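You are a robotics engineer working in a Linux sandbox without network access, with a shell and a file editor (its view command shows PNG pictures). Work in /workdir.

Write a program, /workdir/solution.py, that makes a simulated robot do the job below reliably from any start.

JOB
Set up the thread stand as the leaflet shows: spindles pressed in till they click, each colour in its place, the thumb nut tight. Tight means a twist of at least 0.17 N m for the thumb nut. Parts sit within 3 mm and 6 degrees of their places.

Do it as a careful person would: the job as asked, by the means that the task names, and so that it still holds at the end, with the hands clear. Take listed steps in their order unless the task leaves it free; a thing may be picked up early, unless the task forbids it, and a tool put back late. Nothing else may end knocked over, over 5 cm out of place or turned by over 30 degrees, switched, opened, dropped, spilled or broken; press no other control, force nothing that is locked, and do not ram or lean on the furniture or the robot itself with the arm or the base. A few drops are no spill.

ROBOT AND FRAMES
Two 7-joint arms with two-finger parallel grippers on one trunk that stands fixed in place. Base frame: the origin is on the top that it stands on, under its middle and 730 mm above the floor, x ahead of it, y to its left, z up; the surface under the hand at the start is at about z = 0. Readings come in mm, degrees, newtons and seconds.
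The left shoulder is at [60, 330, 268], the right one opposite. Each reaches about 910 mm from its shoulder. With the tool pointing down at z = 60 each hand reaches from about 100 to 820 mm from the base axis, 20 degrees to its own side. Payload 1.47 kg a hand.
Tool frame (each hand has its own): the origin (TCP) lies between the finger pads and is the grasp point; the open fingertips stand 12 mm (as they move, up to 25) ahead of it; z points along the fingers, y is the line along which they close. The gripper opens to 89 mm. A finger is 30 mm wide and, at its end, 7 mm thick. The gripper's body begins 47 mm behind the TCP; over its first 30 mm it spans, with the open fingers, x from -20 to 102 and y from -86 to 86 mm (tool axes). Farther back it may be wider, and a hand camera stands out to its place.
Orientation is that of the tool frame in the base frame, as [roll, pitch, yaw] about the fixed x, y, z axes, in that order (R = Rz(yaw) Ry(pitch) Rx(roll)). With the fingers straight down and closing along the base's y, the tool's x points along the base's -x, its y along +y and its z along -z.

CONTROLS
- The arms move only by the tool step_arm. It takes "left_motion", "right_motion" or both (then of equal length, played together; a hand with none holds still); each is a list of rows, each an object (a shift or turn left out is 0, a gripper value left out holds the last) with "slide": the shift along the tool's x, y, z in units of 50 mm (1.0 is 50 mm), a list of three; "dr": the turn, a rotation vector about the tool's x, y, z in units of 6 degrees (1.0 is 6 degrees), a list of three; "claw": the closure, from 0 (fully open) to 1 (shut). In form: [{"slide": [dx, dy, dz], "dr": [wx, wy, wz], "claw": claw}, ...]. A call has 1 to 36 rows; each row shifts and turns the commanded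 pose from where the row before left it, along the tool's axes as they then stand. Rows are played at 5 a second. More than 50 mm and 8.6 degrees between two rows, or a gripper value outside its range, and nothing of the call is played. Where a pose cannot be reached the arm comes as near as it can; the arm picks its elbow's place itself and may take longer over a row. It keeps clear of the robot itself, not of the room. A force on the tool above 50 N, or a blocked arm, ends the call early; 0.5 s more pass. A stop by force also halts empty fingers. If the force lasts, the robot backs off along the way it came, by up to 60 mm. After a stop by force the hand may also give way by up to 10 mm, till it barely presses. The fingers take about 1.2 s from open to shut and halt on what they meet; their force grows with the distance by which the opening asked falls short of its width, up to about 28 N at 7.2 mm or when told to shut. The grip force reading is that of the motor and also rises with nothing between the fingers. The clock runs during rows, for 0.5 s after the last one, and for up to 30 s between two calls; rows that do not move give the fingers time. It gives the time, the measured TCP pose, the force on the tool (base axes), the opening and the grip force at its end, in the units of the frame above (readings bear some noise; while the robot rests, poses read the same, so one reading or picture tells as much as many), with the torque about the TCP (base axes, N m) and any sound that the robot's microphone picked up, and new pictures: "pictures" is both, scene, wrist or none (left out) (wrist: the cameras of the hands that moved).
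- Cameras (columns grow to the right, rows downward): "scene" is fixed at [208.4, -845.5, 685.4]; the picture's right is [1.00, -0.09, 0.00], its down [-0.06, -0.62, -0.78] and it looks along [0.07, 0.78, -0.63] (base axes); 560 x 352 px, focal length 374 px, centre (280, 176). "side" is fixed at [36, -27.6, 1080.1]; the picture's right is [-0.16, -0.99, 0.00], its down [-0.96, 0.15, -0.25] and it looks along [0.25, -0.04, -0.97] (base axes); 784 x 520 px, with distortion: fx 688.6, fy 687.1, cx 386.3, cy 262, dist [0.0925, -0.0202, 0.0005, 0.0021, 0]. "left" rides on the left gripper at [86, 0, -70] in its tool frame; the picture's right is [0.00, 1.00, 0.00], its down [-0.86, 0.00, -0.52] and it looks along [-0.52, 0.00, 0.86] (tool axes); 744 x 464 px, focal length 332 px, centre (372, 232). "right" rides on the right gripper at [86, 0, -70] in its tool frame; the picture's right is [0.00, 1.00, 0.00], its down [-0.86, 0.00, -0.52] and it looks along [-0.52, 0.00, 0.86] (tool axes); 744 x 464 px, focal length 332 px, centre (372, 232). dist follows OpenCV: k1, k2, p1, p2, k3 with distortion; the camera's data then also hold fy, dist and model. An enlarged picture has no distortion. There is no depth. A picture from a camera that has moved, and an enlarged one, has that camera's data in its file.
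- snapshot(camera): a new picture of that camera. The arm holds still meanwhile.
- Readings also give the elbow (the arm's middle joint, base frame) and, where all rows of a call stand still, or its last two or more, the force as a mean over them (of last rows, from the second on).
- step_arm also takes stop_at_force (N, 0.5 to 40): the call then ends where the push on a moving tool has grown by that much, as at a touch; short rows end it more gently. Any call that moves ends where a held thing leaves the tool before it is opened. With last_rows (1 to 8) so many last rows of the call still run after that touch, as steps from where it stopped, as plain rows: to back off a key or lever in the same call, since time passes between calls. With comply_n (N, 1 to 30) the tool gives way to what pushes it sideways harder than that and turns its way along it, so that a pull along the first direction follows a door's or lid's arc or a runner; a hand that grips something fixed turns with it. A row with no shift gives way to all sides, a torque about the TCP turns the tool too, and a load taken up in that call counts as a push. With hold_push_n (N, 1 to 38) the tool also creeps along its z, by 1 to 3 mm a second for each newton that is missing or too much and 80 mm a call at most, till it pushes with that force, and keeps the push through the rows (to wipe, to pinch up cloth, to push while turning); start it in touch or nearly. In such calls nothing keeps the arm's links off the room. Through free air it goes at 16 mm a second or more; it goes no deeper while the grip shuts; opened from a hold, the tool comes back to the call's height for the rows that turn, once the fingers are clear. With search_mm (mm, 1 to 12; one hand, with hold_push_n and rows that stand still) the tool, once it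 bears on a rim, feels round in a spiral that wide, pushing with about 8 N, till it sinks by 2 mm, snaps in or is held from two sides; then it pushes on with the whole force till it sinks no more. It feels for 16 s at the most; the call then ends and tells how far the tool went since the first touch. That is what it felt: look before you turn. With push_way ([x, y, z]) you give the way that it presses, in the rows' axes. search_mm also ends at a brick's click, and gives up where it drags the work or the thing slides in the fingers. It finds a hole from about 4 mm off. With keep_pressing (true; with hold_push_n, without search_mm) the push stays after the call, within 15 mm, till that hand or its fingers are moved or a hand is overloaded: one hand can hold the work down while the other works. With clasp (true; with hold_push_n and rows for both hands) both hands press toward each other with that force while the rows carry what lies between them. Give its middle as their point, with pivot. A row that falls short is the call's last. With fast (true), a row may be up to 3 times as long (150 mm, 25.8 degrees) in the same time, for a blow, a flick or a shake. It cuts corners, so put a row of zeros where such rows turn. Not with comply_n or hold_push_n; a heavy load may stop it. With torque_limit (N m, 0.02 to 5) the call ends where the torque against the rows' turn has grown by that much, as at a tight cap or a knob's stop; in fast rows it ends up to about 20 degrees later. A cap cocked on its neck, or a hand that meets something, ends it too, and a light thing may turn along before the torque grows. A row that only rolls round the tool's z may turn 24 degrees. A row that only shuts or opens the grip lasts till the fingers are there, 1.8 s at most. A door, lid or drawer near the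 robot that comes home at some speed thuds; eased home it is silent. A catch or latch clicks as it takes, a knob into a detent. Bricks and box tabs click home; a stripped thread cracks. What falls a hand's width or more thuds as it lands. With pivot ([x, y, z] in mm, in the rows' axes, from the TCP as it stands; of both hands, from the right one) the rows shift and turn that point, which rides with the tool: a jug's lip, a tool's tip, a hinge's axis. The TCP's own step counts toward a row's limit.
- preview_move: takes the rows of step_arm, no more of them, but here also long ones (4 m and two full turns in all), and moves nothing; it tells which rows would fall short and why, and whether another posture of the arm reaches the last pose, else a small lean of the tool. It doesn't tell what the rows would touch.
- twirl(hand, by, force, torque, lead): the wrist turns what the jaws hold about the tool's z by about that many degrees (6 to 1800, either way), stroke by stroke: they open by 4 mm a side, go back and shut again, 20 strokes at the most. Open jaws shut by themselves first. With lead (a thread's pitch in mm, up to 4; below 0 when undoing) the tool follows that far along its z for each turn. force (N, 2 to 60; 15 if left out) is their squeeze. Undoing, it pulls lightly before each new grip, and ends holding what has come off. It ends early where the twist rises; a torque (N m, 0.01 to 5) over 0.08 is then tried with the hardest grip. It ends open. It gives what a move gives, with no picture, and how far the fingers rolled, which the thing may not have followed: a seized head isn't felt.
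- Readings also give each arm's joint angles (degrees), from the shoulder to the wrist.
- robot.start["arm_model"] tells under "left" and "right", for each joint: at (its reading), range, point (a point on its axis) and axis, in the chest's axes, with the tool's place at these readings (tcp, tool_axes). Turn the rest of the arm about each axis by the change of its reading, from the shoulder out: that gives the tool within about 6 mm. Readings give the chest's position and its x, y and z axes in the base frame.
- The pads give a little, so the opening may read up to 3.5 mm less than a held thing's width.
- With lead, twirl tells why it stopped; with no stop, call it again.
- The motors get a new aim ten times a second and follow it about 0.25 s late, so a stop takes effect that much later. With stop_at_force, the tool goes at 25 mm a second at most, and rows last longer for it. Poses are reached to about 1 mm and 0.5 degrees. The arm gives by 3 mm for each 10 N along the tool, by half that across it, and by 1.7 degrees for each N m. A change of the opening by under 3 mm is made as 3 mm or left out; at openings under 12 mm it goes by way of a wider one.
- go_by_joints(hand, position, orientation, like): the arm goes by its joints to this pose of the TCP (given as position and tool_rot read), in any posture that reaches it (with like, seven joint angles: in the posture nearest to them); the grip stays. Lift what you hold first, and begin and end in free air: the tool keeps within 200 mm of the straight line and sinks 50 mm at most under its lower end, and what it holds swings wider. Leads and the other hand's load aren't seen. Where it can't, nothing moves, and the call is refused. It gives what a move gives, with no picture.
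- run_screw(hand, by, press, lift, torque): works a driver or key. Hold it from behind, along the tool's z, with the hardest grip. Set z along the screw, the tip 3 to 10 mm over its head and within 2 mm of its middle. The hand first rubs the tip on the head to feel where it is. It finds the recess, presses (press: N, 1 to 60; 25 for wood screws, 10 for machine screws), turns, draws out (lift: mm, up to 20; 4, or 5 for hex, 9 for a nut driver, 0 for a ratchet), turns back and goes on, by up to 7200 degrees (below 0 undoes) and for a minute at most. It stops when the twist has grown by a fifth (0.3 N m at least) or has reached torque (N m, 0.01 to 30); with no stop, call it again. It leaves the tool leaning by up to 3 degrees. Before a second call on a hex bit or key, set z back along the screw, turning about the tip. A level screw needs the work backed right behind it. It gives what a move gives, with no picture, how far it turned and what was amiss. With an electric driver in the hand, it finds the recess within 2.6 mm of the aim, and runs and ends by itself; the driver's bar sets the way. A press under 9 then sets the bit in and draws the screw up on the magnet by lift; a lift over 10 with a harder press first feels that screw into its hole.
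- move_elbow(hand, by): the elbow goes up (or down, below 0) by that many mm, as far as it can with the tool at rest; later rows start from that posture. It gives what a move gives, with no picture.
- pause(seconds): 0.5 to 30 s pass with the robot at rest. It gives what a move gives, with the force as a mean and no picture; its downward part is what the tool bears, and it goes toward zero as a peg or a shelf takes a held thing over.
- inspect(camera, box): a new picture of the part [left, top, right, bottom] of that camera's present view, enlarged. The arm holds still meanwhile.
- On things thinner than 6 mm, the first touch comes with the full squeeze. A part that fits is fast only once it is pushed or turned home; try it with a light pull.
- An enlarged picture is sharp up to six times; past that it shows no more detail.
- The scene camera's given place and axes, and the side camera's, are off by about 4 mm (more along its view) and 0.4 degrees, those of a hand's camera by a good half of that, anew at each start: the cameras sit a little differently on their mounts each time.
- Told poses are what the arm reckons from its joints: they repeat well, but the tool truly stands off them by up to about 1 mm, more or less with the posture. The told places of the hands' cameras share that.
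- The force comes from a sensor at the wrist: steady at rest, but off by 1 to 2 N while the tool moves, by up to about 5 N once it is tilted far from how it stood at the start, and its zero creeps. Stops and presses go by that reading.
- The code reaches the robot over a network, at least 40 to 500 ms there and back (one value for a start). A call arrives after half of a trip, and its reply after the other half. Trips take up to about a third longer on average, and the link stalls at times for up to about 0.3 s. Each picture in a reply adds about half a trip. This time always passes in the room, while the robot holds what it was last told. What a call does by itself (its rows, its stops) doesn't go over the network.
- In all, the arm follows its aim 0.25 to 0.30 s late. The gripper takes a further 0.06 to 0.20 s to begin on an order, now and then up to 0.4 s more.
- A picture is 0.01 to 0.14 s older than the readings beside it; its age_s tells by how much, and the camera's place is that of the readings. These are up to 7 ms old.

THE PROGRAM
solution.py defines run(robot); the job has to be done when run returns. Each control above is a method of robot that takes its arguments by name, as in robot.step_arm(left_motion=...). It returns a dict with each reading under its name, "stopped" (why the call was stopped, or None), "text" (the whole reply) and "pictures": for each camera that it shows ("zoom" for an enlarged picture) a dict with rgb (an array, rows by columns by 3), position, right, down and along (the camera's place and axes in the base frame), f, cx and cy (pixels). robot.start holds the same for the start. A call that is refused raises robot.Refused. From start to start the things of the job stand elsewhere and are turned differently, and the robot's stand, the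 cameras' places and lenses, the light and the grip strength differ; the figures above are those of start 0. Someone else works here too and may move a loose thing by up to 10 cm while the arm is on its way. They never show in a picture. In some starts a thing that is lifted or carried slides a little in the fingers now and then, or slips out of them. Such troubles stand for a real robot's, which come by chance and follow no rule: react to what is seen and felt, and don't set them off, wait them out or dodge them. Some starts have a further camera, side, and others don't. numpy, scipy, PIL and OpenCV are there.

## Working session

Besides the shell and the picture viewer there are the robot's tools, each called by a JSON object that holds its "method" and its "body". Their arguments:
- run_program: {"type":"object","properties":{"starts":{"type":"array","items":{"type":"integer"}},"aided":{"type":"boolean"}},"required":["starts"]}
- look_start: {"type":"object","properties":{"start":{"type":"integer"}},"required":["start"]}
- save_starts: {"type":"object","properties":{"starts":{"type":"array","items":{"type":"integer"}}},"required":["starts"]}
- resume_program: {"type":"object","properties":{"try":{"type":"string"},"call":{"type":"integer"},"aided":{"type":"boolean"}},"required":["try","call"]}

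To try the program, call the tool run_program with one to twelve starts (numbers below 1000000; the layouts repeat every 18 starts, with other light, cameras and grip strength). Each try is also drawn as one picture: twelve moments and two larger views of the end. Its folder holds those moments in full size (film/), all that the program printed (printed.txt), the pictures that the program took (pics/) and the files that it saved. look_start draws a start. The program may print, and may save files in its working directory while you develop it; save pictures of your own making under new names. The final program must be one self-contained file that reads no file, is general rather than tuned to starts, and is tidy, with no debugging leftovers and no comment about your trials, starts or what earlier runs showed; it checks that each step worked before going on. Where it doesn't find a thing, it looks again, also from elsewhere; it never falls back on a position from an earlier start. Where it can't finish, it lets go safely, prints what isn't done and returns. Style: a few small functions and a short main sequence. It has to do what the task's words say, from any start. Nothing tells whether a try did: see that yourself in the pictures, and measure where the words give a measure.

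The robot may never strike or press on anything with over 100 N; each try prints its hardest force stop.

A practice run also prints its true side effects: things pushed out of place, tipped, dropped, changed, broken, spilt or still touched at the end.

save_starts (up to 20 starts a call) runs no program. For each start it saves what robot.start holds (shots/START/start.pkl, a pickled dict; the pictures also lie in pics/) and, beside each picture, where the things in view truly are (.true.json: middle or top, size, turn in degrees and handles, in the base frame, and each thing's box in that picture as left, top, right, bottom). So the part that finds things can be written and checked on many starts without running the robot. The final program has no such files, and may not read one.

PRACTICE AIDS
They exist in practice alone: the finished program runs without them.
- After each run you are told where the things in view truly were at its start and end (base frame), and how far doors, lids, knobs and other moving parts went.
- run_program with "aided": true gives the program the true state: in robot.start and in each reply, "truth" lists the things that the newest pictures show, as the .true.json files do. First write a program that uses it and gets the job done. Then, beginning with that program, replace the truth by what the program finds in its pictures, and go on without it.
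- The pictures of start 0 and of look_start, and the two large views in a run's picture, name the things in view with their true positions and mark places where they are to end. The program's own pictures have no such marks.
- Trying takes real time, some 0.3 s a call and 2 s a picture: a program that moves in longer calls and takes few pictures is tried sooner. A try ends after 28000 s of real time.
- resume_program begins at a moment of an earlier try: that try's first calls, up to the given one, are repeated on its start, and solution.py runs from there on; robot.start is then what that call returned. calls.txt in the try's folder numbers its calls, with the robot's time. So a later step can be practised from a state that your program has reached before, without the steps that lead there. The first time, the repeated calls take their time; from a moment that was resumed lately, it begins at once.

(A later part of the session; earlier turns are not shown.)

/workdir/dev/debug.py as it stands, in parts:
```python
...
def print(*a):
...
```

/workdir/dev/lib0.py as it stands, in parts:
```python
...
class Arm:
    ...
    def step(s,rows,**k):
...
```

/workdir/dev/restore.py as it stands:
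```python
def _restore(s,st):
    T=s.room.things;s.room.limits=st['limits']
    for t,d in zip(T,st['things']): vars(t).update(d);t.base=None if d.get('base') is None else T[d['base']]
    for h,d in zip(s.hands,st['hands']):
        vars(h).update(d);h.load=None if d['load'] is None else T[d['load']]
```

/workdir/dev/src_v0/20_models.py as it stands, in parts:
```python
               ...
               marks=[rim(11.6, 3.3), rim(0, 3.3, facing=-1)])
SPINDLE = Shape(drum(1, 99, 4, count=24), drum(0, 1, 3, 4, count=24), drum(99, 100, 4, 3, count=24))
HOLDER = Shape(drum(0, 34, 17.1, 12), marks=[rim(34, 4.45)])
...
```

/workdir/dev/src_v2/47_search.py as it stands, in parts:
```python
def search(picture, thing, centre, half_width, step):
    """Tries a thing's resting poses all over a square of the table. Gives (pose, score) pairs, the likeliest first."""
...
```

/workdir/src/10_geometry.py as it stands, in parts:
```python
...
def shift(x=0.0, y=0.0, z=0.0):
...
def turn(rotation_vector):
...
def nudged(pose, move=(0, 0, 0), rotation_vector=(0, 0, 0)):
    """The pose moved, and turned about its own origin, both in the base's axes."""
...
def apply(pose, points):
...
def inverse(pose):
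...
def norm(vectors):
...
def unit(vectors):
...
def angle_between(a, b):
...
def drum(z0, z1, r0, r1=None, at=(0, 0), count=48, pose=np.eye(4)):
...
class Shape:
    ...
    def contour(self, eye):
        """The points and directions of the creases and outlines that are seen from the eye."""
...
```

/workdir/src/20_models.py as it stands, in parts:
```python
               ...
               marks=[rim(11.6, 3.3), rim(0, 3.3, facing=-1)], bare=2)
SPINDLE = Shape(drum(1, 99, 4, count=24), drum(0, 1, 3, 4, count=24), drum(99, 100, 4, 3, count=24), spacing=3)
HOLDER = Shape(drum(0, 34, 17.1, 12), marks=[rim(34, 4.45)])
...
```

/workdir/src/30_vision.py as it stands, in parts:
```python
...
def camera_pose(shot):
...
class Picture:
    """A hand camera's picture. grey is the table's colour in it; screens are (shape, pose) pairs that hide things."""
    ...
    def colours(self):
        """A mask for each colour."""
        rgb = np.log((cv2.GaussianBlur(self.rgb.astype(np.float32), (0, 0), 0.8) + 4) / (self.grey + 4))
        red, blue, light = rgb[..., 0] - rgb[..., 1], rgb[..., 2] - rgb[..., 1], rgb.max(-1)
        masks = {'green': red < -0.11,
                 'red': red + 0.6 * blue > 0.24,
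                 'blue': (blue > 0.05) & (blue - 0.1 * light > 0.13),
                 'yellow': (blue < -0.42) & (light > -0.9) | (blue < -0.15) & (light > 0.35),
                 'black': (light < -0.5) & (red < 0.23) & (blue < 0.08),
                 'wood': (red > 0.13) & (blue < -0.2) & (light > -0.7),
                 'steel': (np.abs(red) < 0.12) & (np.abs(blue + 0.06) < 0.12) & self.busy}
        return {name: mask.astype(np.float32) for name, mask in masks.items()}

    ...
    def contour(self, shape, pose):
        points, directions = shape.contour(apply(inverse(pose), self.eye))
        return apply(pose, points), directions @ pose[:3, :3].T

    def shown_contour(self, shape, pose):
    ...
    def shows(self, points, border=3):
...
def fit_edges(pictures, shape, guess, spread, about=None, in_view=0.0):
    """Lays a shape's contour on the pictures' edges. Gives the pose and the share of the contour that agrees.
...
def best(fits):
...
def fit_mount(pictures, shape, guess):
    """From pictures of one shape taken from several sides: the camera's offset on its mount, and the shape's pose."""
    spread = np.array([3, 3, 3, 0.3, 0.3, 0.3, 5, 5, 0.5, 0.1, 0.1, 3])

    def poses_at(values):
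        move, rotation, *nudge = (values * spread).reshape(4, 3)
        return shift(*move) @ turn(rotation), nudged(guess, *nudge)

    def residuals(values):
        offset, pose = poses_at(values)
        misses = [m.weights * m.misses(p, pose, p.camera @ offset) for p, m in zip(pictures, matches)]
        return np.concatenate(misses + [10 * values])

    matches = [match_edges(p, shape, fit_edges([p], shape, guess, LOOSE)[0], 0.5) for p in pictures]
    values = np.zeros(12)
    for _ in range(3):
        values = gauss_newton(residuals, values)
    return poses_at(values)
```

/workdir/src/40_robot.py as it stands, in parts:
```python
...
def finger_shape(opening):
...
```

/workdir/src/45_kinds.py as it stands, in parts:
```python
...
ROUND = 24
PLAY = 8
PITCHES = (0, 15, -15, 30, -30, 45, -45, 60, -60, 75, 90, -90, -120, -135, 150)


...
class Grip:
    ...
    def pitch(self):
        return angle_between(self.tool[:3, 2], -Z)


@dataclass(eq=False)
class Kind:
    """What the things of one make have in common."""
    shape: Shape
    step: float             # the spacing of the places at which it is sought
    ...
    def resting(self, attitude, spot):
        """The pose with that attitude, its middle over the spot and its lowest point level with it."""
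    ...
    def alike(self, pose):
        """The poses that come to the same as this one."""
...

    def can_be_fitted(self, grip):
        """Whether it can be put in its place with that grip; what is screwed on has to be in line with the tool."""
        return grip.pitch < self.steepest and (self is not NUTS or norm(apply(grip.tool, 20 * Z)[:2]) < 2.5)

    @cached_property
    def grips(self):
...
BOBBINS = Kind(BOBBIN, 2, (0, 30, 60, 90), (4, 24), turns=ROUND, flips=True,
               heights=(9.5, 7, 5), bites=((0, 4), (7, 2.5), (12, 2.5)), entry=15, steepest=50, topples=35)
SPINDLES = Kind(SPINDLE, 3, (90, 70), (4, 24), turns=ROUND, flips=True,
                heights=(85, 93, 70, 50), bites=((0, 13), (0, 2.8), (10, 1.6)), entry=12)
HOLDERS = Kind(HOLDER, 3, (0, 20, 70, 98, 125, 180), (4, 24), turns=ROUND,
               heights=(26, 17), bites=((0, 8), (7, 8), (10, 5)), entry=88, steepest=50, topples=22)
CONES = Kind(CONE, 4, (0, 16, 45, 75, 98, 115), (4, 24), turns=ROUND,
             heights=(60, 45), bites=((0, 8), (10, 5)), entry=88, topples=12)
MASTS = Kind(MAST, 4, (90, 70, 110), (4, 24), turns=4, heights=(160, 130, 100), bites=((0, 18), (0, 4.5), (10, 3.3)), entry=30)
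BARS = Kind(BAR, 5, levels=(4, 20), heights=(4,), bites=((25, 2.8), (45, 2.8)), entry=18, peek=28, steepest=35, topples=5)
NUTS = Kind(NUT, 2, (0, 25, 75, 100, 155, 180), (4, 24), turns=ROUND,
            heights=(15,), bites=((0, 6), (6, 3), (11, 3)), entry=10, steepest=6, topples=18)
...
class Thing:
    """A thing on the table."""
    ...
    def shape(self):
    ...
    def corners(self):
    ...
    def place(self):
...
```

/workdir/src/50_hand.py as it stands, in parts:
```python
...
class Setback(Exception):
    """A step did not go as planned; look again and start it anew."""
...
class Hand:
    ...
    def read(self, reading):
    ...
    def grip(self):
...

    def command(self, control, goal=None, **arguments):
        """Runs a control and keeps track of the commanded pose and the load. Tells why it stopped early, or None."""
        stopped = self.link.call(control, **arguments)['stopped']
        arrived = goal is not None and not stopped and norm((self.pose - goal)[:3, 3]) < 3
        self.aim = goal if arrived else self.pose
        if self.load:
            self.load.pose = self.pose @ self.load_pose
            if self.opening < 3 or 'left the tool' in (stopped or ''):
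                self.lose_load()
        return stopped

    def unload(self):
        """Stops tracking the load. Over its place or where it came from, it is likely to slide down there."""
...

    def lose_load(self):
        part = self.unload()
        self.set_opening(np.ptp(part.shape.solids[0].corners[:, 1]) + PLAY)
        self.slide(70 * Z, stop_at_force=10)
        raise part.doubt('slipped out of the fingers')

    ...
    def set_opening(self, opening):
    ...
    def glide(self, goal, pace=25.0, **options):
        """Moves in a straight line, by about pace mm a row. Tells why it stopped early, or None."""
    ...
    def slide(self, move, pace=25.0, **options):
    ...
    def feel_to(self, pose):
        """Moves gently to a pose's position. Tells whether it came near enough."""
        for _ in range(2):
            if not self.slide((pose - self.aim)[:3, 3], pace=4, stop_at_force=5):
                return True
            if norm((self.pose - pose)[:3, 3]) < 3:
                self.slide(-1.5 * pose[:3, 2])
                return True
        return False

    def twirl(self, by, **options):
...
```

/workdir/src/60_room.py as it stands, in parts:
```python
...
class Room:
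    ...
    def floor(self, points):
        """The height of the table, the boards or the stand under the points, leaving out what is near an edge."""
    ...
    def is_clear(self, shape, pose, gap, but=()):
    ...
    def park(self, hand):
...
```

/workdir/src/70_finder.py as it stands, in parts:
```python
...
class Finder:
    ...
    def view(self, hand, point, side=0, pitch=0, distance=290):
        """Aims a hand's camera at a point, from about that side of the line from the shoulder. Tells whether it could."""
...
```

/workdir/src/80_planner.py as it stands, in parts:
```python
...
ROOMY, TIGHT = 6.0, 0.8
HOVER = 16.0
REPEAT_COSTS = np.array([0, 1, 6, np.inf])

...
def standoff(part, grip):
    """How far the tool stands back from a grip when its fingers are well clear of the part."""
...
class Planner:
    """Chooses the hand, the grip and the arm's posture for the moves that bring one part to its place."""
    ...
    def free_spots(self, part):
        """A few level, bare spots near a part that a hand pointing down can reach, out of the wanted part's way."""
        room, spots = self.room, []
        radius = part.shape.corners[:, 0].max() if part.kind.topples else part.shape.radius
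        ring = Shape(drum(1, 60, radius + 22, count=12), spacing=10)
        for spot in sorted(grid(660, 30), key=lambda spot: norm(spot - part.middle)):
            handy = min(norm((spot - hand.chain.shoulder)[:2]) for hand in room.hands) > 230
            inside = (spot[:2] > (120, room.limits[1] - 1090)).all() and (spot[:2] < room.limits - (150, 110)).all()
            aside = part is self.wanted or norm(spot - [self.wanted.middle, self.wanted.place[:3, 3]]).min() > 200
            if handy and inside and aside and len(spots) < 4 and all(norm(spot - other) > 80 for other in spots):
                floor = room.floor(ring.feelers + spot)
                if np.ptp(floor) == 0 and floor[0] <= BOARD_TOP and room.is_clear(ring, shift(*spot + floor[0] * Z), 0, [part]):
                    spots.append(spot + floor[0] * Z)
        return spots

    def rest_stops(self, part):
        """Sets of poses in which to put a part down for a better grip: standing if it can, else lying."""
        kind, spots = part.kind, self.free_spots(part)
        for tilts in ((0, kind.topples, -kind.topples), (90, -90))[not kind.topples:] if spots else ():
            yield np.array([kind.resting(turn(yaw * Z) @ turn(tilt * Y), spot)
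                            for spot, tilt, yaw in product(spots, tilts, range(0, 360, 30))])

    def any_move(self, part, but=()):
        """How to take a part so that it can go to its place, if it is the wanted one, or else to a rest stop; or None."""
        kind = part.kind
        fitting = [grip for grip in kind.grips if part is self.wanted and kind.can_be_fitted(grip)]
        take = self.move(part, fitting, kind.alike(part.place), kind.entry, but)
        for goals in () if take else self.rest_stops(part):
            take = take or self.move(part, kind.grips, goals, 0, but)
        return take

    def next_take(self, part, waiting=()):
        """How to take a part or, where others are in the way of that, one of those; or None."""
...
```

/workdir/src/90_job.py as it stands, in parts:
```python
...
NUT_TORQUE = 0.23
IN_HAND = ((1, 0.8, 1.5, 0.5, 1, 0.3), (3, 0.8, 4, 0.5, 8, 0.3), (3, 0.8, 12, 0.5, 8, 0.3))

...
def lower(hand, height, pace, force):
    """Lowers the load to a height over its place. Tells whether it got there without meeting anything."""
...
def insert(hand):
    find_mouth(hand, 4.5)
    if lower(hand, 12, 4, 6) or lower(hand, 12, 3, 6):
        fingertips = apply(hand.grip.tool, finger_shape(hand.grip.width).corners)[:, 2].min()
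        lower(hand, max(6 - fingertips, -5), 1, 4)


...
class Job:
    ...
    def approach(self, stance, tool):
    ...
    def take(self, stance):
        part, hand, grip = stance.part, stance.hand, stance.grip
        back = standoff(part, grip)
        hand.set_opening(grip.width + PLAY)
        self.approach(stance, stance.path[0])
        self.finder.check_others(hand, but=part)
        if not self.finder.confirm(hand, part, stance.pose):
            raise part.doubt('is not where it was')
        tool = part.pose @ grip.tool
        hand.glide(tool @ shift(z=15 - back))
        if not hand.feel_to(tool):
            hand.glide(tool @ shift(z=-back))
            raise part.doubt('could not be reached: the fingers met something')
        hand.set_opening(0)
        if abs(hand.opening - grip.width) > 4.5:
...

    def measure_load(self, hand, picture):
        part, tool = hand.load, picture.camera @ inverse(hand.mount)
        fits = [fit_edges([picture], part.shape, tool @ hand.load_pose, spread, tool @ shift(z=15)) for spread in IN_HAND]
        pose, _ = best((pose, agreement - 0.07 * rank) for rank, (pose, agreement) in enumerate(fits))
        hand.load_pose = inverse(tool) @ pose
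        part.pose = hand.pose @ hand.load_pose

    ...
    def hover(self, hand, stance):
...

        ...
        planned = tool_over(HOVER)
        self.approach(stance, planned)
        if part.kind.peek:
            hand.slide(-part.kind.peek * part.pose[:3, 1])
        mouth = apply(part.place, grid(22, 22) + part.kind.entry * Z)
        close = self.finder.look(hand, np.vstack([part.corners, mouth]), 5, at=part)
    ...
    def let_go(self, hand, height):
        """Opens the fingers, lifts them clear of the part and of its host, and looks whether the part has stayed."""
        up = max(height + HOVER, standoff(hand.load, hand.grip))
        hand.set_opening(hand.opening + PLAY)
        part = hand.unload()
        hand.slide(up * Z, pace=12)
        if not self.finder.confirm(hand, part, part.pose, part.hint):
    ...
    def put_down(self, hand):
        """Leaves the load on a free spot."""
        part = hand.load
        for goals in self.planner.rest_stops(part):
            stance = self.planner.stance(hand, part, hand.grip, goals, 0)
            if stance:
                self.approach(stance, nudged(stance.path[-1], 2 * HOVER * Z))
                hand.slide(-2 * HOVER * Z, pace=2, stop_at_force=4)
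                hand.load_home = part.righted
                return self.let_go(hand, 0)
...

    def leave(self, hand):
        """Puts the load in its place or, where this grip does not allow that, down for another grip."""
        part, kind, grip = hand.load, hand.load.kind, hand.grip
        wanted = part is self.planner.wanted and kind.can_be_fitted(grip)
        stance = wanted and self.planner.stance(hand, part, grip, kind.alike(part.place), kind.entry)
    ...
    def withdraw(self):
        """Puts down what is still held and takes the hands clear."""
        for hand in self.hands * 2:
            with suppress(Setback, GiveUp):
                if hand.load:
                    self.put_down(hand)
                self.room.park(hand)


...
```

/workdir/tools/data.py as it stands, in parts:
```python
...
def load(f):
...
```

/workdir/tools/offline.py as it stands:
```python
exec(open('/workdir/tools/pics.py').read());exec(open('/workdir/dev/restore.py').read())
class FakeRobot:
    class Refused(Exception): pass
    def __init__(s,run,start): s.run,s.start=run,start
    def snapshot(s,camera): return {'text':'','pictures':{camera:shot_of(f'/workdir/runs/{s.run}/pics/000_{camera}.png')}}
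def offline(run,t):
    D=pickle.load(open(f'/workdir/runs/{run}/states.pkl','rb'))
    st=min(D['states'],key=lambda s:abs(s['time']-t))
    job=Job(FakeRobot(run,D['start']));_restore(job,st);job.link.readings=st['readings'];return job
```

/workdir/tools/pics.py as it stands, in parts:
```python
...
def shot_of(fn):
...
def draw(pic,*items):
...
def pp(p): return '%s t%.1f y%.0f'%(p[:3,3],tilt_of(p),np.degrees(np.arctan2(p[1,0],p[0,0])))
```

```bash
cd /workdir && python3 - <<'E'
import glob,re,collections,numpy as np
D=collections.defaultdict(list)
for f in glob.glob('runs/01[5-9]_*/log.txt'):
    L=[l for l in open(f) if 'measure_load' in l]
    for i in range(0,len(L)-2,3):
        a=[float(re.search(r'ag (\S+)',l).group(1)) for l in L[i:i+3]]
        D[L[i].split()[4]].append(max(a[k]-.07*k for k in range(3)))
    for l in open(f):
        if 'measure_hosts' in l: D['host '+l.split()[4]].append(float(re.search(r'ag (\S+)',l).group(1)))
for k,v in D.items(): print(k,len(v),np.sort(v)[:14].round(2),np.median(v))
E
sed -n 95,222p src/10_geometry.py
```

```text
BOBBIN 43 [0.78 0.78 0.79 0.79 0.8  0.8  0.81 0.81 0.82 0.82 0.82 0.83 0.83 0.84] 0.8699999999999999
SPINDLE 67 [0.33 0.47 0.56 0.74 0.74 0.74 0.76 0.77 0.78 0.78 0.78 0.79 0.79 0.79] 0.84
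HOLDER 63 [0.93 0.93 0.93 0.94 0.94 0.94 0.94 0.94 0.94 0.95 0.95 0.95 0.96 0.96] 0.97
CONE 64 [0.7  0.74 0.76 0.79 0.8  0.8  0.8  0.81 0.81 0.81 0.82 0.82 0.83 0.83] 0.85
MAST 29 [0.76 0.79 0.8  0.8  0.8  0.84 0.84 0.84 0.85 0.85 0.86 0.86 0.87 0.87] 0.87
BAR 20 [0.67 0.74 0.74 0.76 0.79 0.79 0.8  0.8  0.81 0.81 0.81 0.82 0.83 0.83] 0.81
NUT 19 [0.86 0.86 0.87 0.88 0.88 0.88 0.88 0.89 0.9  0.9  0.9  0.91 0.91 0.91] 0.9
host STAND 305 [0.   0.   0.   0.   0.   0.   0.   0.   0.   0.61 0.62 0.62 0.62 0.62] 0.83
host MAST 39 [0.76 0.79 0.79 0.8  0.8  0.81 0.81 0.82 0.84 0.84 0.84 0.84 0.85 0.85] 0.86
        self.corners = np.vstack([self.low, self.high])
        self.least, self.most = self.corners.min(0), self.corners.max(0)
        sides = unit(np.cross(np.roll(self.low, -1, 0) - self.low, self.high - self.low))
        self.normals = np.vstack([sides, -pose[:3, 2], pose[:3, 2]])
        self.offsets = (self.normals * np.vstack([self.low, self.low[0], self.high[0]])).sum(1)

    def edges(self, spacing):
        """Points along the edges, with each one's direction and the normals of its two faces."""
        count, rows = len(self.low), []
        for i in range(count):
            j = (i + 1) % count
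            for a, b, face in ((self.low[i], self.low[j], count), (self.high[i], self.high[j], count + 1),
                               (self.low[j], self.high[j], j)):
                steps = max(1, round(norm(b - a) / spacing)) if norm(b - a) > 0.05 else 0
                rows += [(a + (b - a) * (k + 0.5) / steps, unit(b - a), self.normals[i], self.normals[face])
                         for k in range(steps)]
        return np.array(rows)

    def distance(self, points):
        """Signed distance of the points; it is understated next to an edge."""
        return (points @ self.normals.T - self.offsets).max(-1)

    def hides(self, eye, points, slack=0.15):
        """Which of the points have this body between them and the eye."""
        start = points @ self.normals.T - self.offsets + slack
        end = eye @ self.normals.T - self.offsets + slack
        crossing = start / np.where(start == end, 1e-9, start - end)
        enter = np.where(start > 0, np.where(end > 0, 2, crossing), 0).max(1)
        leave = np.where((end > 0) & (start <= 0), crossing, 1).min(1)
        return enter < leave


def drum(z0, z1, r0, r1=None, at=(0, 0), count=48, pose=np.eye(4)):
    outline = circle(count) / np.cos(np.pi / count)
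    return Solid(outline * r0 + at, outline * (r1 or r0) + at, z0, z1, pose)


def rim(z, radius, at=(0, 0), count=32, facing=1, square=False):
    """The edge of a round or square hole in a level face, in the form of Solid.edges."""
    out = circle(count)
    points = out / np.abs(out).max(1, keepdims=True) if square else out
    out = np.trunc(points * 1.001) if square else out
    rows = np.zeros((count, 4, 3))
    rows[:, 0], rows[:, 1, :2], rows[:, 2] = np.c_[points * radius + at, np.full(count, z)], out[:, ::-1] * [-1, 1], Z * facing
    return rows[norm(out) < 1.1]


def block(xs, ys, zs, radius=0, pose=np.eye(4)):
    (x0, x1), (y0, y1) = sorted(xs), sorted(ys)
    centres = [(x1 - radius, y1 - radius), (x0 + radius, y1 - radius),
               (x0 + radius, y0 + radius), (x1 - radius, y0 + radius)]
    arcs = [np.roll(circle(24), -6 * k, 0)[:7 if radius else 1] * radius + centre for k, centre in enumerate(centres)]
    return Solid(np.vstack(arcs), np.vstack(arcs), *zs, pose)


class Shape:
    """A rigid thing made of solids. Its marks are rims of holes: they are seen, but hide nothing."""

    def __init__(self, *solids, marks=(), spacing=1.5, true_to=0.45, bare=0):
        self.solids, self.marks, self.spacing, self.true_to = solids, marks, spacing, true_to
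        self.bare = solids[len(solids) - bare:]
        self.corners = np.vstack([solid.corners for solid in solids])
        self.middle = (self.corners.min(0) + self.corners.max(0)) / 2
        self.radius = norm(self.corners - self.middle).max()

    @cached_property
    def edges(self):
        return np.vstack([solid.edges(self.spacing) for solid in self.solids] + list(self.marks))

    def contour(self, eye):
        """The points and directions of the creases and outlines that are seen from the eye."""
        points, directions, first, second = self.edges.transpose(1, 0, 2)
        front = [((eye - points) * normals).sum(1) > 0 for normals in (first, second)]
        sharp = (first * second).sum(1) < 0.85
        seen = np.flatnonzero(np.where(sharp, front[0] | front[1], front[0] ^ front[1]))
        probes = points + 2 * first * (norm(second) == 0)[:, None]
        for solid in self.solids:
            seen = seen[~solid.hides(eye, probes[seen])]
        return points[seen], directions[seen]

    def hides(self, eye, points):
        hidden = np.zeros(len(points), bool)
        near = norm(np.cross(self.middle - eye, unit(points - eye))) < self.radius
        for solid in self.solids if near.any() else ():
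            hidden[near] |= solid.hides(eye, points[near], -0.2)
        return hidden

    def skin(self, eye):
        """Points at which the eye sees the thing's colour."""
        points = self.core
        for solid in self.bare:
            points = points[~solid.hides(eye, points)]
        return points

    @cached_property
    def core(self):
        """Points a little way inside the first solid."""
        first = self.solids[0]
        return some(self.feelers[first.distance(self.feelers) < 0.7], 120) * 0.8 + first.corners.mean(0) * 0.2

    def girths(self, heights):
        """The width along y at these heights."""
        return 2 * np.max([np.interp(heights, (solid.least[2], solid.most[2]), (solid.low[:, 1].max(), solid.high[:, 1].max()), 0, 0)
                           for solid in self.solids], 0)

    @cached_property
    def feelers(self):
        """Edge points about 4 mm apart."""
        points = self.edges[:, 0]
        return points[np.unique(np.floor(points / 4), axis=0, return_index=True)[1]]

    def gap_to(self, points, radii=0.0):
        """How near the points (or balls around them) come to the shape, up to FAR."""
        gap = FAR
        for solid in self.solids:
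            near = np.maximum(solid.least - points, points - solid.most).max(1) - radii < gap
            if near.any():
                gap = min(gap, (solid.distance(points[near]) - np.broadcast_to(radii, near.shape)[near]).min())
        return gap


def gap_between(shape, pose, other, other_pose):
    """How near two shapes come, up to FAR; below 0 where they overlap."""
    relative = inverse(pose) @ other_pose
    corners = apply(relative, other.corners)
    if np.maximum(shape.corners.min(0) - corners.max(0), corners.min(0) - shape.corners.max(0)).max() > FAR:
        return FAR
    return min(shape.gap_to(apply(relative, other.feelers)), other.gap_to(apply(inverse(relative), shape.feelers)))
```

```bash
cd /workdir && cp -r src dev/src_v3 && python3 - <<'E'
import sys
sys.path.insert(0,'/workdir/tools'); from ed import *
ed('45','''        return angle_between(self.tool[:3, 2], -Z)
''','''        return angle_between(self.tool[:3, 2], -Z)

    @property
    def fingertips(self):
        """The height of the fingers' lowest point over the part's bottom."""
        return apply(self.tool, finger_shape(self.width).corners)[:, 2].min()
''',
'''    def can_be_fitted(self, grip):
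        """Whether it can be put in its place with that grip; what is screwed on has to be in line with the tool."""
        return grip.pitch < self.steepest and (self is not NUTS or norm(apply(grip.tool, 20 * Z)[:2]) < 2.5)
''','''    def can_be_fitted(self, hand, grip):
        """Whether a grip leaves its place in view and lets it go all the way down; a nut has to be in line with the tool."""
        in_view = hand.sees(apply(inverse(grip.tool), -(self.entry + HOVER) * Z))
        in_line = self is not NUTS or norm(apply(grip.tool, 20 * Z)[:2]) < 2.5
        return grip.pitch < self.steepest and in_view and in_line and (self is not BOBBINS or grip.fingertips > 3.5)
''',
'PLAY = 8\n','PLAY = 8\nHOVER = 16.0\n')
ed('80','HOVER = 16.0\n','',
'kind.can_be_fitted(grip)]','kind.can_be_fitted(self.room.hands[0], grip)]',
'''        radius = part.shape.corners[:, 0].max() if part.kind.topples else part.shape.radius
''','''        radius = min(part.shape.corners[:, 0].max() if part.kind.topples else part.shape.radius, 50)
''',
'''        for tilts in ((0, kind.topples, -kind.topples), (90, -90))[not kind.topples:] if spots else ():
            yield np.array([kind.resting(turn(yaw * Z) @ turn(tilt * Y), spot)
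                            for spot, tilt, yaw in product(spots, tilts, range(0, 360, 30))])
''','''        for tilts in ((0, kind.topples, -kind.topples), (90, -90))[not kind.topples:]:
            poses = [kind.resting(turn(yaw * Z) @ turn(tilt * Y), spot)
                     for spot, tilt, yaw in product(spots, tilts, range(0, 360, 30))]
            poses = [pose for pose in poses if self.room.is_clear(part.shape, nudged(pose, 11 * Z), 10, [part])]
            if poses:
                yield np.array(poses)
''')
ed('50','''    def command(self, control''','''    def sees(self, point):
        """Whether a point in the tool's frame is in the camera's view."""
        return self.lens.shows(apply(inverse(self.mount), point))

    def command(self, control''',
'''    def lose_load(self):''','''    def release(self):
        """Opens the fingers a little; if they catch on something, a bit higher up. Gives the part that they held."""
        opening = self.opening + PLAY
        for _ in range(4):
            self.set_opening(opening)
            if self.opening > opening - 3:
                return self.unload()
            self.slide(1.5 * Z)
        raise Setback('the fingers do not open')

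    def lose_load(self):''',
'''        for _ in range(2):
            if not self.slide((pose - self.aim)[:3, 3], pace=4, stop_at_force=5):
                return True
            if norm((self.pose - pose)[:3, 3]) < 3:
                self.slide(-1.5 * pose[:3, 2])
                return True
        return False
''','''        for _ in range(2):
            touched = self.slide((pose - self.aim)[:3, 3], pace=4, stop_at_force=5)
            if norm((self.pose - pose)[:3, 3]) < 3:
                if touched:
                    self.slide(-1.5 * pose[:3, 2])
                return True
        return False
''')
ed('30',"'black': (light < -0.5)","'black': (light < -0.38)")
ed('90','(3, 0.8, 12, 0.5, 8, 0.3))','(3, 0.8, 12, 2, 8, 0.3))',
'''        fingertips = apply(hand.grip.tool, finger_shape(hand.grip.width).corners)[:, 2].min()
        lower(hand, max(6 - fingertips, -5), 1, 4)
''','''        lower(hand, max(6 - hand.grip.fingertips, -5), 1, 4)
''',
'''        fits = [fit_edges([picture], part.shape, tool @ hand.load_pose, spread, tool @ shift(z=15)) for spread in IN_HAND]
        pose, _ = best((pose, agreement - 0.07 * rank) for rank, (pose, agreement) in enumerate(fits))
        hand.load_pose = inverse(tool) @ pose
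        part.pose''','''        for _ in range(3):
            fits = [fit_edges([picture], part.shape, tool @ hand.load_pose, spread, tool @ shift(z=15)) for spread in IN_HAND]
            pose, agreement = best((pose, agreement - 0.07 * rank) for rank, (pose, agreement) in enumerate(fits))
            hand.load_pose = inverse(tool) @ pose
            if agreement > 0.65:
                break
        part.pose''',
'''        self.approach(stance, planned)
        if part.kind.peek:
            hand.slide(-part.kind.peek * part.pose[:3, 1])
''','''        self.approach(stance, stance.path[0])
        hand.glide(nudged(planned, -part.kind.peek * part.place[:3, 1]), pace=3, stop_at_force=4)
''',
'''        hand.set_opening(hand.opening + PLAY)
        part = hand.unload()
        hand.slide(up''','''        part = hand.release()
        hand.slide(up''',
'''        """Leaves the load on a free spot."""
        part = hand.load
        for goals in self.planner.rest_stops(part):
            stance = self.planner.stance(hand, part, hand.grip, goals, 0)
            if stance:
                self.approach(stance, nudged(stance.path[-1], 2 * HOVER * Z))
                hand.slide(-2 * HOVER * Z, pace=2, stop_at_force=4)
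''','''        """Leaves the load on a free spot or, failing that, where it came from."""
        part = hand.load
        for goals in (*self.planner.rest_stops(part), part.kind.alike(hand.load_home)):
            stance = self.planner.stance(hand, part, hand.grip, goals, 0)
            if stance:
                self.approach(stance, stance.path[0])
                hand.glide(stance.path[-1], pace=2, stop_at_force=4)
''',
'kind.can_be_fitted(grip)','kind.can_be_fitted(hand, grip)',
'''        for hand in self.hands * 2:
            with suppress(Setback, GiveUp):
                if hand.load:
                    self.put_down(hand)
                self.room.park(hand)
''','''        for hand, step in product(self.hands, (self.put_down, self.put_down, self.put_straight_down)):
            with suppress(Setback, GiveUp):
                if hand.load:
                    step(hand)
        for hand in self.hands * 2:
            with suppress(Setback):
                self.room.park(hand)
''',
'''    def leave(self, hand):''','''    def put_straight_down(self, hand):
        hand.slide(-hand.load.corners[:, 2].min() * Z, pace=3, stop_at_force=4)
        self.let_go(hand, 0)

    def leave(self, hand):''')
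E
cat > /tmp/t.py <<'E'
exec(open('/workdir/tools/offline.py').read())
job=offline('019_start50',477)
h=job.hands[0]
for name,k in (('bob',BOBBINS),('spi',SPINDLES),('hol',HOLDERS),('cone',CONES),('mast',MASTS),('bar',BARS),('nut',NUTS)):
    import collections
    c=collections.Counter(round(np.degrees(np.arctan2(g.tool[2,0],-g.tool[2,2]))) for g in k.grips if k.can_be_fitted(h,g))
    print(name,sorted(c.items()), [round(standoff(Thing('',k,''),g)) for g in k.grips[:3]])
print(h.load.name)
E
python3 /tmp/t.py; grep -n "inspect" runs/019_start50/calls.txt | awk '$0 ~ /48[0-9]\./' | head; head -3 runs/019_start50/calls.txt
```

```text
bob [(-45, 1), (-30, 1), (-15, 3), (0, 9), (15, 3), (30, 1), (45, 1)] [31, 30, 30]
spi [(-90, 5), (-60, 10), (-45, 16), (-30, 16), (-15, 16), (0, 16), (15, 16), (30, 16), (45, 16), (60, 16), (75, 16), (90, 8)] [53, 43, 42]
hol [(-45, 8), (-30, 10), (-15, 10), (0, 10), (15, 10), (30, 10), (45, 10)] [41, 41, 41]
cone [(-45, 1), (-30, 6), (-15, 6), (0, 6), (15, 6), (30, 6), (45, 6), (60, 6), (75, 6)] [52, 49, 49]
mast [(-45, 1), (-30, 10), (-15, 8), (0, 7), (15, 8), (30, 12), (45, 12), (60, 12), (75, 11)] [79, 66, 65]
bar [(-30, 6), (-15, 8), (0, 8), (15, 8), (30, 6)] [32, 32, 32]
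nut [(0, 1)] [37, 34, 34]
middle spindle
227:227 481.1 s inspect
228:228 482.5 s inspect
231:231 486.2 s inspect
232:232 487.6 s inspect
1 0.2 s snapshot
2 0.7 s snapshot
3 2.2 s step_arm
```

```bash
cd /workdir && cat > /tmp/t.py <<'E'
exec(open('/workdir/tools/offline.py').read())
job=offline('019_start50',477)
h=job.hands[0]
ims=[]
for n in (227,231):
    shot=shot_of(glob.glob(f'/workdir/runs/019_start50/pics/{n}_*.png')[0])
    tool=camera_pose(shot)@inverse(h.told_mount)
    pic=Picture(shot,tool@h.mount,h.grey,[(finger_shape(8),tool)])
    job.measure_load(h,pic)
    print(pp(tool@h.load_pose),fit_edges([pic],SPINDLE,tool@h.load_pose,(.1,)*6)[1])
    ims.append(draw(pic,(SPINDLE,tool@h.load_pose)))
cv2.imwrite('/tmp/a.png',np.hstack(ims))
job=offline('019_start0',778)
rng=np.random.default_rng(0)
for name,tilt in (('mast',90),('blue cone',98)):
  part=[p for p in job.parts if p.name==name][0]
  keep=part.pose;part.base=None
  for k in range(8):
    while 1:
        spot=np.array([rng.uniform(150,450),rng.uniform(-400,300),0]);spot[2]=job.room.floor(spot[None])[0]
        part.pose=part.kind.resting(turn(rng.uniform(0,360)*Z)@turn(tilt*X),spot)
        if job.room.is_clear(part.shape,nudged(part.pose,2*Z),1,[part]):break
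    t=time.time();pl=Planner(job.room,part);s=pl.next_take(part)
    print(name,pp(part.pose),'%.0fs'%(time.time()-t),s and (s.part.name,s.hand.name,round(np.degrees(np.arctan2(s.grip.tool[2,0],-s.grip.tool[2,2]))),s.path[-1][:3,3]),[len(g) for g in pl.rest_stops(part)])
  part.pose=keep
E
python3 /tmp/t.py
```

```text
Traceback (most recent call last):
  File "/tmp/t.py", line 6, in <module>
    shot=shot_of(glob.glob(f'/workdir/runs/019_start50/pics/{n}_*.png')[0])
                 ~~~~~~~~~~~~~~~~~~~~~~~~~~~~~~~~~~~~~~~~~~~~~~~~~~~~~~^^^
IndexError: list index out of range
```

View /tmp/a.png

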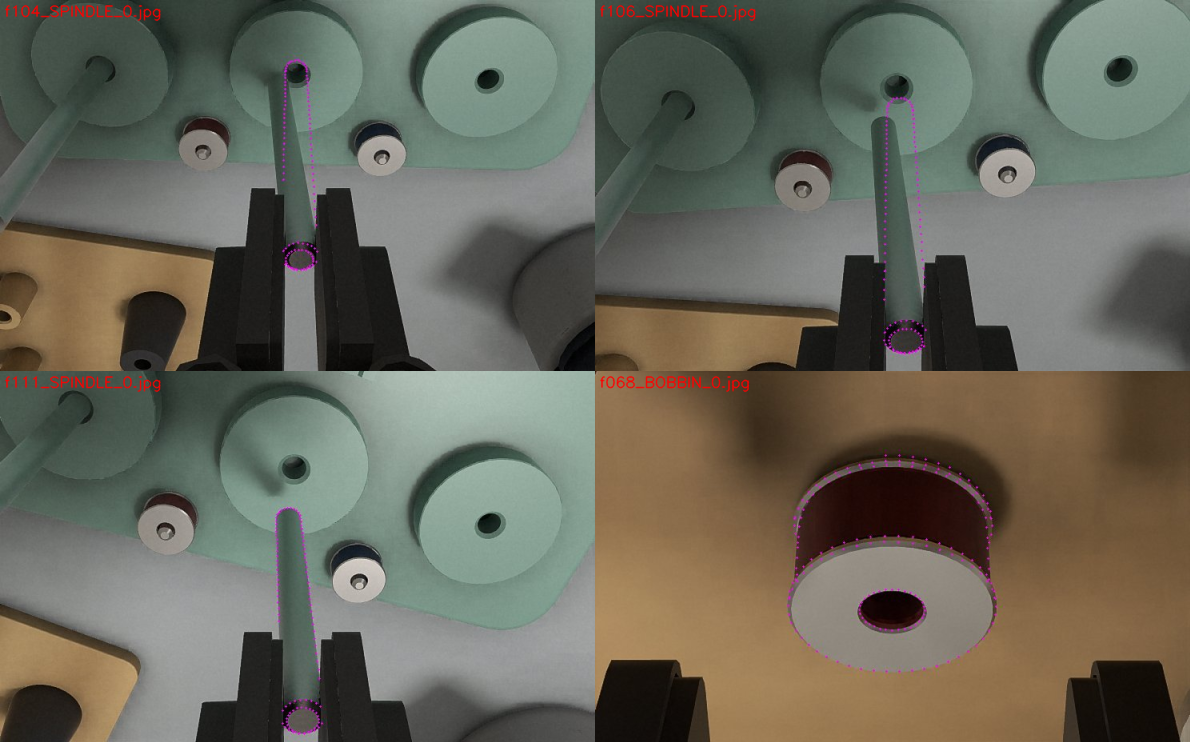

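```bash
cd /workdir && ls runs/019_start50/pics/*.png | xargs -n1 basename | tr '\n' ' '; sed -i 's/^for n in (227,231):/for n in ():/; s/^cv2.imwrite.*//' /tmp/t.py; python3 /tmp/t.py
```

```text
000_left.png 000_right.png 000_scene.png 000_side.png 001_left.png 002_right.png 007_right.png 014_left.png 017_zoom.png 018_zoom.png 022_zoom.png 023_zoom.png 025_zoom.png 026_zoom.png 030_zoom.png 031_zoom.png 039_zoom.png 043_zoom.png 047_zoom.png 050_zoom.png 054_zoom.png 055_zoom.png 056_zoom.png 058_zoom.png 059_zoom.png 061_zoom.png 062_zoom.png 064_zoom.png 065_zoom.png 071_zoom.png 075_zoom.png 078_zoom.png 082_zoom.png 086_zoom.png 087_zoom.png 088_zoom.png 089_zoom.png 091_zoom.png 092_zoom.png 094_zoom.png 095_zoom.png 097_zoom.png 098_zoom.png 099_zoom.png 101_zoom.png 104_zoom.png 105_zoom.png 106_zoom.png 113_right.png 114_zoom.png 124_zoom.png 130_right.png 131_zoom.png 141_zoom.png 147_right.png 148_zoom.png 162_zoom.png 163_zoom.png 172_zoom.png 177_right.png 178_zoom.png 191_zoom.png 195_right.png 196_zoom.png 207_zoom.png 211_right.png 212_zoom.png 221_zoom.png 222_zoom.png 230_zoom.png 236_left.png 237_zoom.png 244_zoom.png 245_zoom.png 254_zoom.png 262_left.png 263_zoom.png 271_zoom.png 272_zoom.png 275_zoom.png 276_zoom.png 287_zoom.png 288_zoom.png 292_zoom.png 293_zoom.png 301_zoom.png 310_left.png 311_zoom.png 318_zoom.png 319_zoom.png 328_zoom.png 336_left.png 337_zoom.png 346_zoom.png 347_zoom.png 356_zoom.png 360_left.png 361_zoom.png 371_zoom.png 372_zoom.png 382_zoom.png 386_left.png 387_zoom.png 395_zoom.png 396_zoom.png 406_zoom.png 412_right.png 413_zoom.png 421_zoom.png 422_zoom.png 432_zoom.png 435_right.png 436_zoom.png 444_zoom.png 445_zoom.png 455_zoom.png 458_right.png 459_zoom.png 467_zoom.png 468_zoom.png 478_zoom.png 483_left.png 484_zoom.png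 492_zoom.png 493_zoom.png 503_zoom.png 513_right.png 514_zoom.png 524_zoom.png 525_zoom.png 526_zoom.png 534_zoom.png 538_right.png 539_zoom.png 546_zoom.png 547_zoom.png 548_zoom.png 562_zoom.png mast [428.8 270.1  14. ] t90.0 y1 0s ('mast', 'left', 75, array([304.7, -33.1, 175.9])) [56]
mast [228.2 108.6  14. ] t90.0 y-165 2s None [54]
mast [266.3   9.8   6. ] t90.0 y-127 0s ('mast', 'right', 75, array([285. , -60.2, 176. ])) [58]
mast [168.3 -43.1   6. ] t90.0 y116 0s ('mast', 'right', 75, array([285. , -60.2, 176. ])) [56]
mast [186.2 305.9  14. ] t90.0 y21 0s ('mast', 'left', 75, array([304.7, -33.1, 175.9])) [56]
mast [ 220.4 -389.    14. ] t90.0 y162 0s ('mast', 'right', 75, array([285. , -60.2, 146. ])) [58]
mast [135.6 194.   14. ] t90.0 y131 0s ('mast', 'left', 75, array([304.7, -33.1, 175.9])) [56]
mast [282.  169.2  14. ] t90.0 y180 0s ('mast', 'left', 75, array([305.3, -36.8, 155.3])) [56]
blue cone [278.8  72.8  25.4] t98.0 y-2 1s ('blue cone', 'left', 75, array([384.9, -76.5,  72. ])) [144, 96]
blue cone [154.6 141.9  25.4] t98.0 y6 0s ('blue cone', 'left', 75, array([386.3, -81.2,  96.1])) [144, 90]
blue cone [154.1 224.2  25.4] t98.0 y24 0s ('blue cone', 'left', 75, array([384.8, -75.9,  87.2])) [144, 94]
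blue cone [ 280.1 -216.8   25.4] t98.0 y87 1s ('blue cone', 'right', 75, array([ 390.8, -117.2,   87.2])) [144, 84]
blue cone [249.4 -26.1  25.4] t98.0 y-161 0s ('blue cone', 'right', 75, array([ 390.7, -111.8,   96.1])) [144, 94]
blue cone [301.4 145.6  33.4] t98.0 y-134 1s ('blue cone', 'right', 75, array([ 390.8, -117.2,   87.2])) [144, 94]
blue cone [261.6 274.2  33.4] t98.0 y16 0s ('blue cone', 'left', 75, array([386.3, -81.2,  96.1])) [144, 94]
blue cone [ 134.7 -110.5   25.4] t98.0 y28 3s ('blue cone', 'right', -120, array([290. ,  12.7,  46.9])) [144, 90]
```

```bash
cd /workdir && nproc && cat > /tmp/t.py <<'E'
exec(open('/workdir/tools/offline.py').read())
job=offline('019_start50',477)
h=job.hands[0]
ims=[]
for n in (271,275):
    shot=shot_of(glob.glob(f'/workdir/runs/019_start50/pics/{n}_*.png')[0])
    tool=camera_pose(shot)@inverse(h.told_mount)
    pic=Picture(shot,tool@h.mount,h.grey,[(finger_shape(8),tool)])
    job.measure_load(h,pic)
    print(pp(tool@h.load_pose),fit_edges([pic],SPINDLE,tool@h.load_pose,(.1,)*6)[1])
    ims.append(draw(pic,(SPINDLE,tool@h.load_pose)))
cv2.imwrite('/tmp/a.png',np.hstack(ims))
E
python3 /tmp/t.py
cat > tools/drops.py <<'E'
# usage: drops.py RUN NAME TILT COUNT : plan for a part lying at random spots
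exec(open('/workdir/tools/offline.py').read())
run,name,tilt,count=sys.argv[1],sys.argv[2],float(sys.argv[3]),int(sys.argv[4])
D=pickle.load(open(f'/workdir/runs/{run}/states.pkl','rb'))
st=[s for s in D['states'] if s['tag']=='leave' and any(h['load'] is not None and s['things'][h['load']]['name']==name for h in s['hands'])][0]
job=offline(run,st['time']);_restore(job,st)
for h in job.hands:
    if h.load: home=h.load_home
    h.load=None
rng=np.random.default_rng(0)
part=[p for p in job.parts if p.name==name][0];part.base=None;out=[]
for k in range(count):
    while 1:
        u=rng.uniform();spot=home[:3,3]*u+(1-u)*part.place[:3,3]+rng.normal(size=3)*60;spot[2]=job.room.floor(spot[None])[0]
        part.pose=part.kind.resting(turn(rng.uniform(0,360)*Z)@turn(tilt*X),spot)
        if job.room.is_clear(part.shape,nudged(part.pose,2*Z),1,[part]):break
    t=time.time();pl=Planner(job.room,part);s=pl.next_take(part)
    if not s: print('  NONE',pp(part.pose),part.middle,'%.0fs'%(time.time()-t))
    else: out.append(('P' if norm((s.path[-1]@inverse(s.grip.tool)-part.place)[:2,3])<2 else 'r' if s.part is part else 'o')+str(round(np.degrees(np.arctan2(s.grip.tool[2,0],-s.grip.tool[2,2])))))
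print(run,name,' '.join(out))
E
export OMP_NUM_THREADS=1 OPENBLAS_NUM_THREADS=1
(python3 tools/drops.py 019_start0 mast 90 30 & python3 tools/drops.py 019_start47 mast 90 30 & python3 tools/drops.py 019_start49 "left spindle" 90 30 & python3 tools/drops.py 019_start58 "middle spindle" 90 30; wait)
```

```text
2
[200.8  -8.2  71.1] t46.1 y-64 0.7142857142857143
[205.4  -3.2  87.4] t45.9 y-71 0.6875Traceback (most recent call last):
  File "/workdir/tools/drops.py", line 14, in <module>
    u=rng.uniform();spot=home[:3,3]*u+(1-u)*part.place[:3,3]+rng.normal(size=3)*60;spot[2]=job.room.floor(spot[None])[0]
                         ~~~~^^^^^^
TypeError: 'NoneType' object is not subscriptable
Traceback (most recent call last):
  File "/workdir/tools/drops.py", line 14, in <module>
    u=rng.uniform();spot=home[:3,3]*u+(1-u)*part.place[:3,3]+rng.normal(size=3)*60;spot[2]=job.room.floor(spot[None])[0]
                         ~~~~^^^^^^
TypeError: 'NoneType' object is not subscriptable
Traceback (most recent call last):
  File "/workdir/tools/drops.py", line 14, in <module>
    u=rng.uniform();spot=home[:3,3]*u+(1-u)*part.place[:3,3]+rng.normal(size=3)*60;spot[2]=job.room.floor(spot[None])[0]
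                         ~~~~^^^^^^
TypeError: 'NoneType' object is not subscriptable
Traceback (most recent call last):
  File "/workdir/tools/drops.py", line 14, in <module>
    u=rng.uniform();spot=home[:3,3]*u+(1-u)*part.place[:3,3]+rng.normal(size=3)*60;spot[2]=job.room.floor(spot[None])[0]
                         ~~~~^^^^^^
TypeError: 'NoneType' object is not subscriptable
```

View /tmp/a.png

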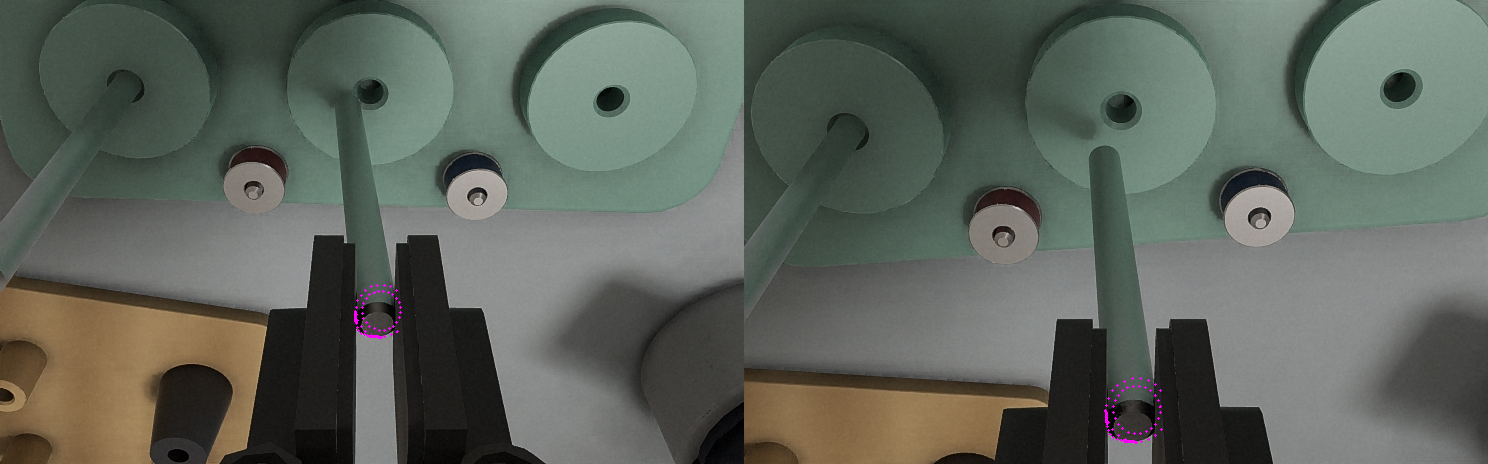

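```bash
cd /workdir && python3 - <<'E'
import sys
sys.path.insert(0,'/workdir/tools'); from ed import *
ed('30','''        points, directions = shape.contour(apply(inverse(pose), self.eye))
        return apply(pose, points), directions @ pose[:3, :3].T
''','''        """A shape's contour points and their directions, thinned out where an edge is seen nearly end on."""
        eye = apply(inverse(pose), self.eye)
        points, directions = shape.contour(eye)
        spans = np.minimum(norm(np.cross(directions, unit(points - eye))) / 0.3, 1)
        kept = np.diff(np.floor(np.cumsum(spans)), prepend=0) > 0
        return apply(pose, points[kept]), directions[kept] @ pose[:3, :3].T
''')
ed('20','drum(99, 100, 4, 3, count=24), spacing=3)','drum(99, 100, 4, 3, count=24))')
E
cat > /tmp/t.py <<'E'
exec(open('/workdir/tools/offline.py').read())
job=offline('019_start50',477)
h=job.hands[0]
ims=[]
lp=h.load_pose
for n in (271,275):
    shot=shot_of(glob.glob(f'/workdir/runs/019_start50/pics/{n}_*.png')[0])
    tool=camera_pose(shot)@inverse(h.told_mount)
    pic=Picture(shot,tool@h.mount,h.grey,[(finger_shape(8),tool)])
    h.load_pose=lp
    for r in range(3):
        fits = [fit_edges([pic], SPINDLE, tool @ h.load_pose, spread, tool @ shift(z=15)) for spread in IN_HAND]
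        print([(pp(p),round(a,2)) for p,a in fits])
        pose, agreement = best((pose, agreement - 0.07 * rank) for rank, (pose, agreement) in enumerate(fits))
        h.load_pose = inverse(tool) @ pose
    ims.append(draw(pic,(SPINDLE,tool@h.load_pose)))
cv2.imwrite('/tmp/a.png',np.hstack(ims))
E
python3 /tmp/t.py; sed -i 's/home=h.load_home/home=h.load.pose/' tools/drops.py
```

```text
[('[228.7 -63.2  54. ] t1.0 y-64', np.float64(0.24)), ('[213.6 -34.8  62. ] t21.0 y-64', np.float64(0.52)), ('[230.9 -54.8  31.4] t5.2 y-64', np.float64(0.93))]
[('[230.8 -54.6  31.2] t5.2 y-64', np.float64(0.91)), ('[230.8 -54.5  30.8] t5.1 y-64', np.float64(0.91)), ('[230.8 -54.4  30.7] t5.1 y-64', np.float64(0.92))]
[('[230.8 -54.6  31. ] t5.2 y-64', np.float64(0.92)), ('[230.8 -54.4  30.7] t5.1 y-64', np.float64(0.92)), ('[230.8 -54.4  30.6] t5.1 y-64', np.float64(0.92))]
[('[226.  -59.   70.2] t0.2 y-71', np.float64(0.2)), ('[216.1 -34.4  73.3] t18.2 y-71', np.float64(0.63)), ('[228.3 -55.6  54.1] t3.2 y-71', np.float64(0.88))]
[('[228.3 -55.5  53.7] t3.2 y-71', np.float64(0.88)), ('[227.4 -52.7  47.7] t4.2 y-71', np.float64(0.95)), ('[227.4 -52.6  47.4] t4.2 y-71', np.float64(0.96))]
[('[227.4 -52.7  47.7] t4.2 y-71', np.float64(0.95)), ('[227.4 -52.6  47.5] t4.2 y-71', np.float64(0.94)), ('[227.4 -52.7  47.7] t4.2 y-71', np.float64(0.95))]
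```

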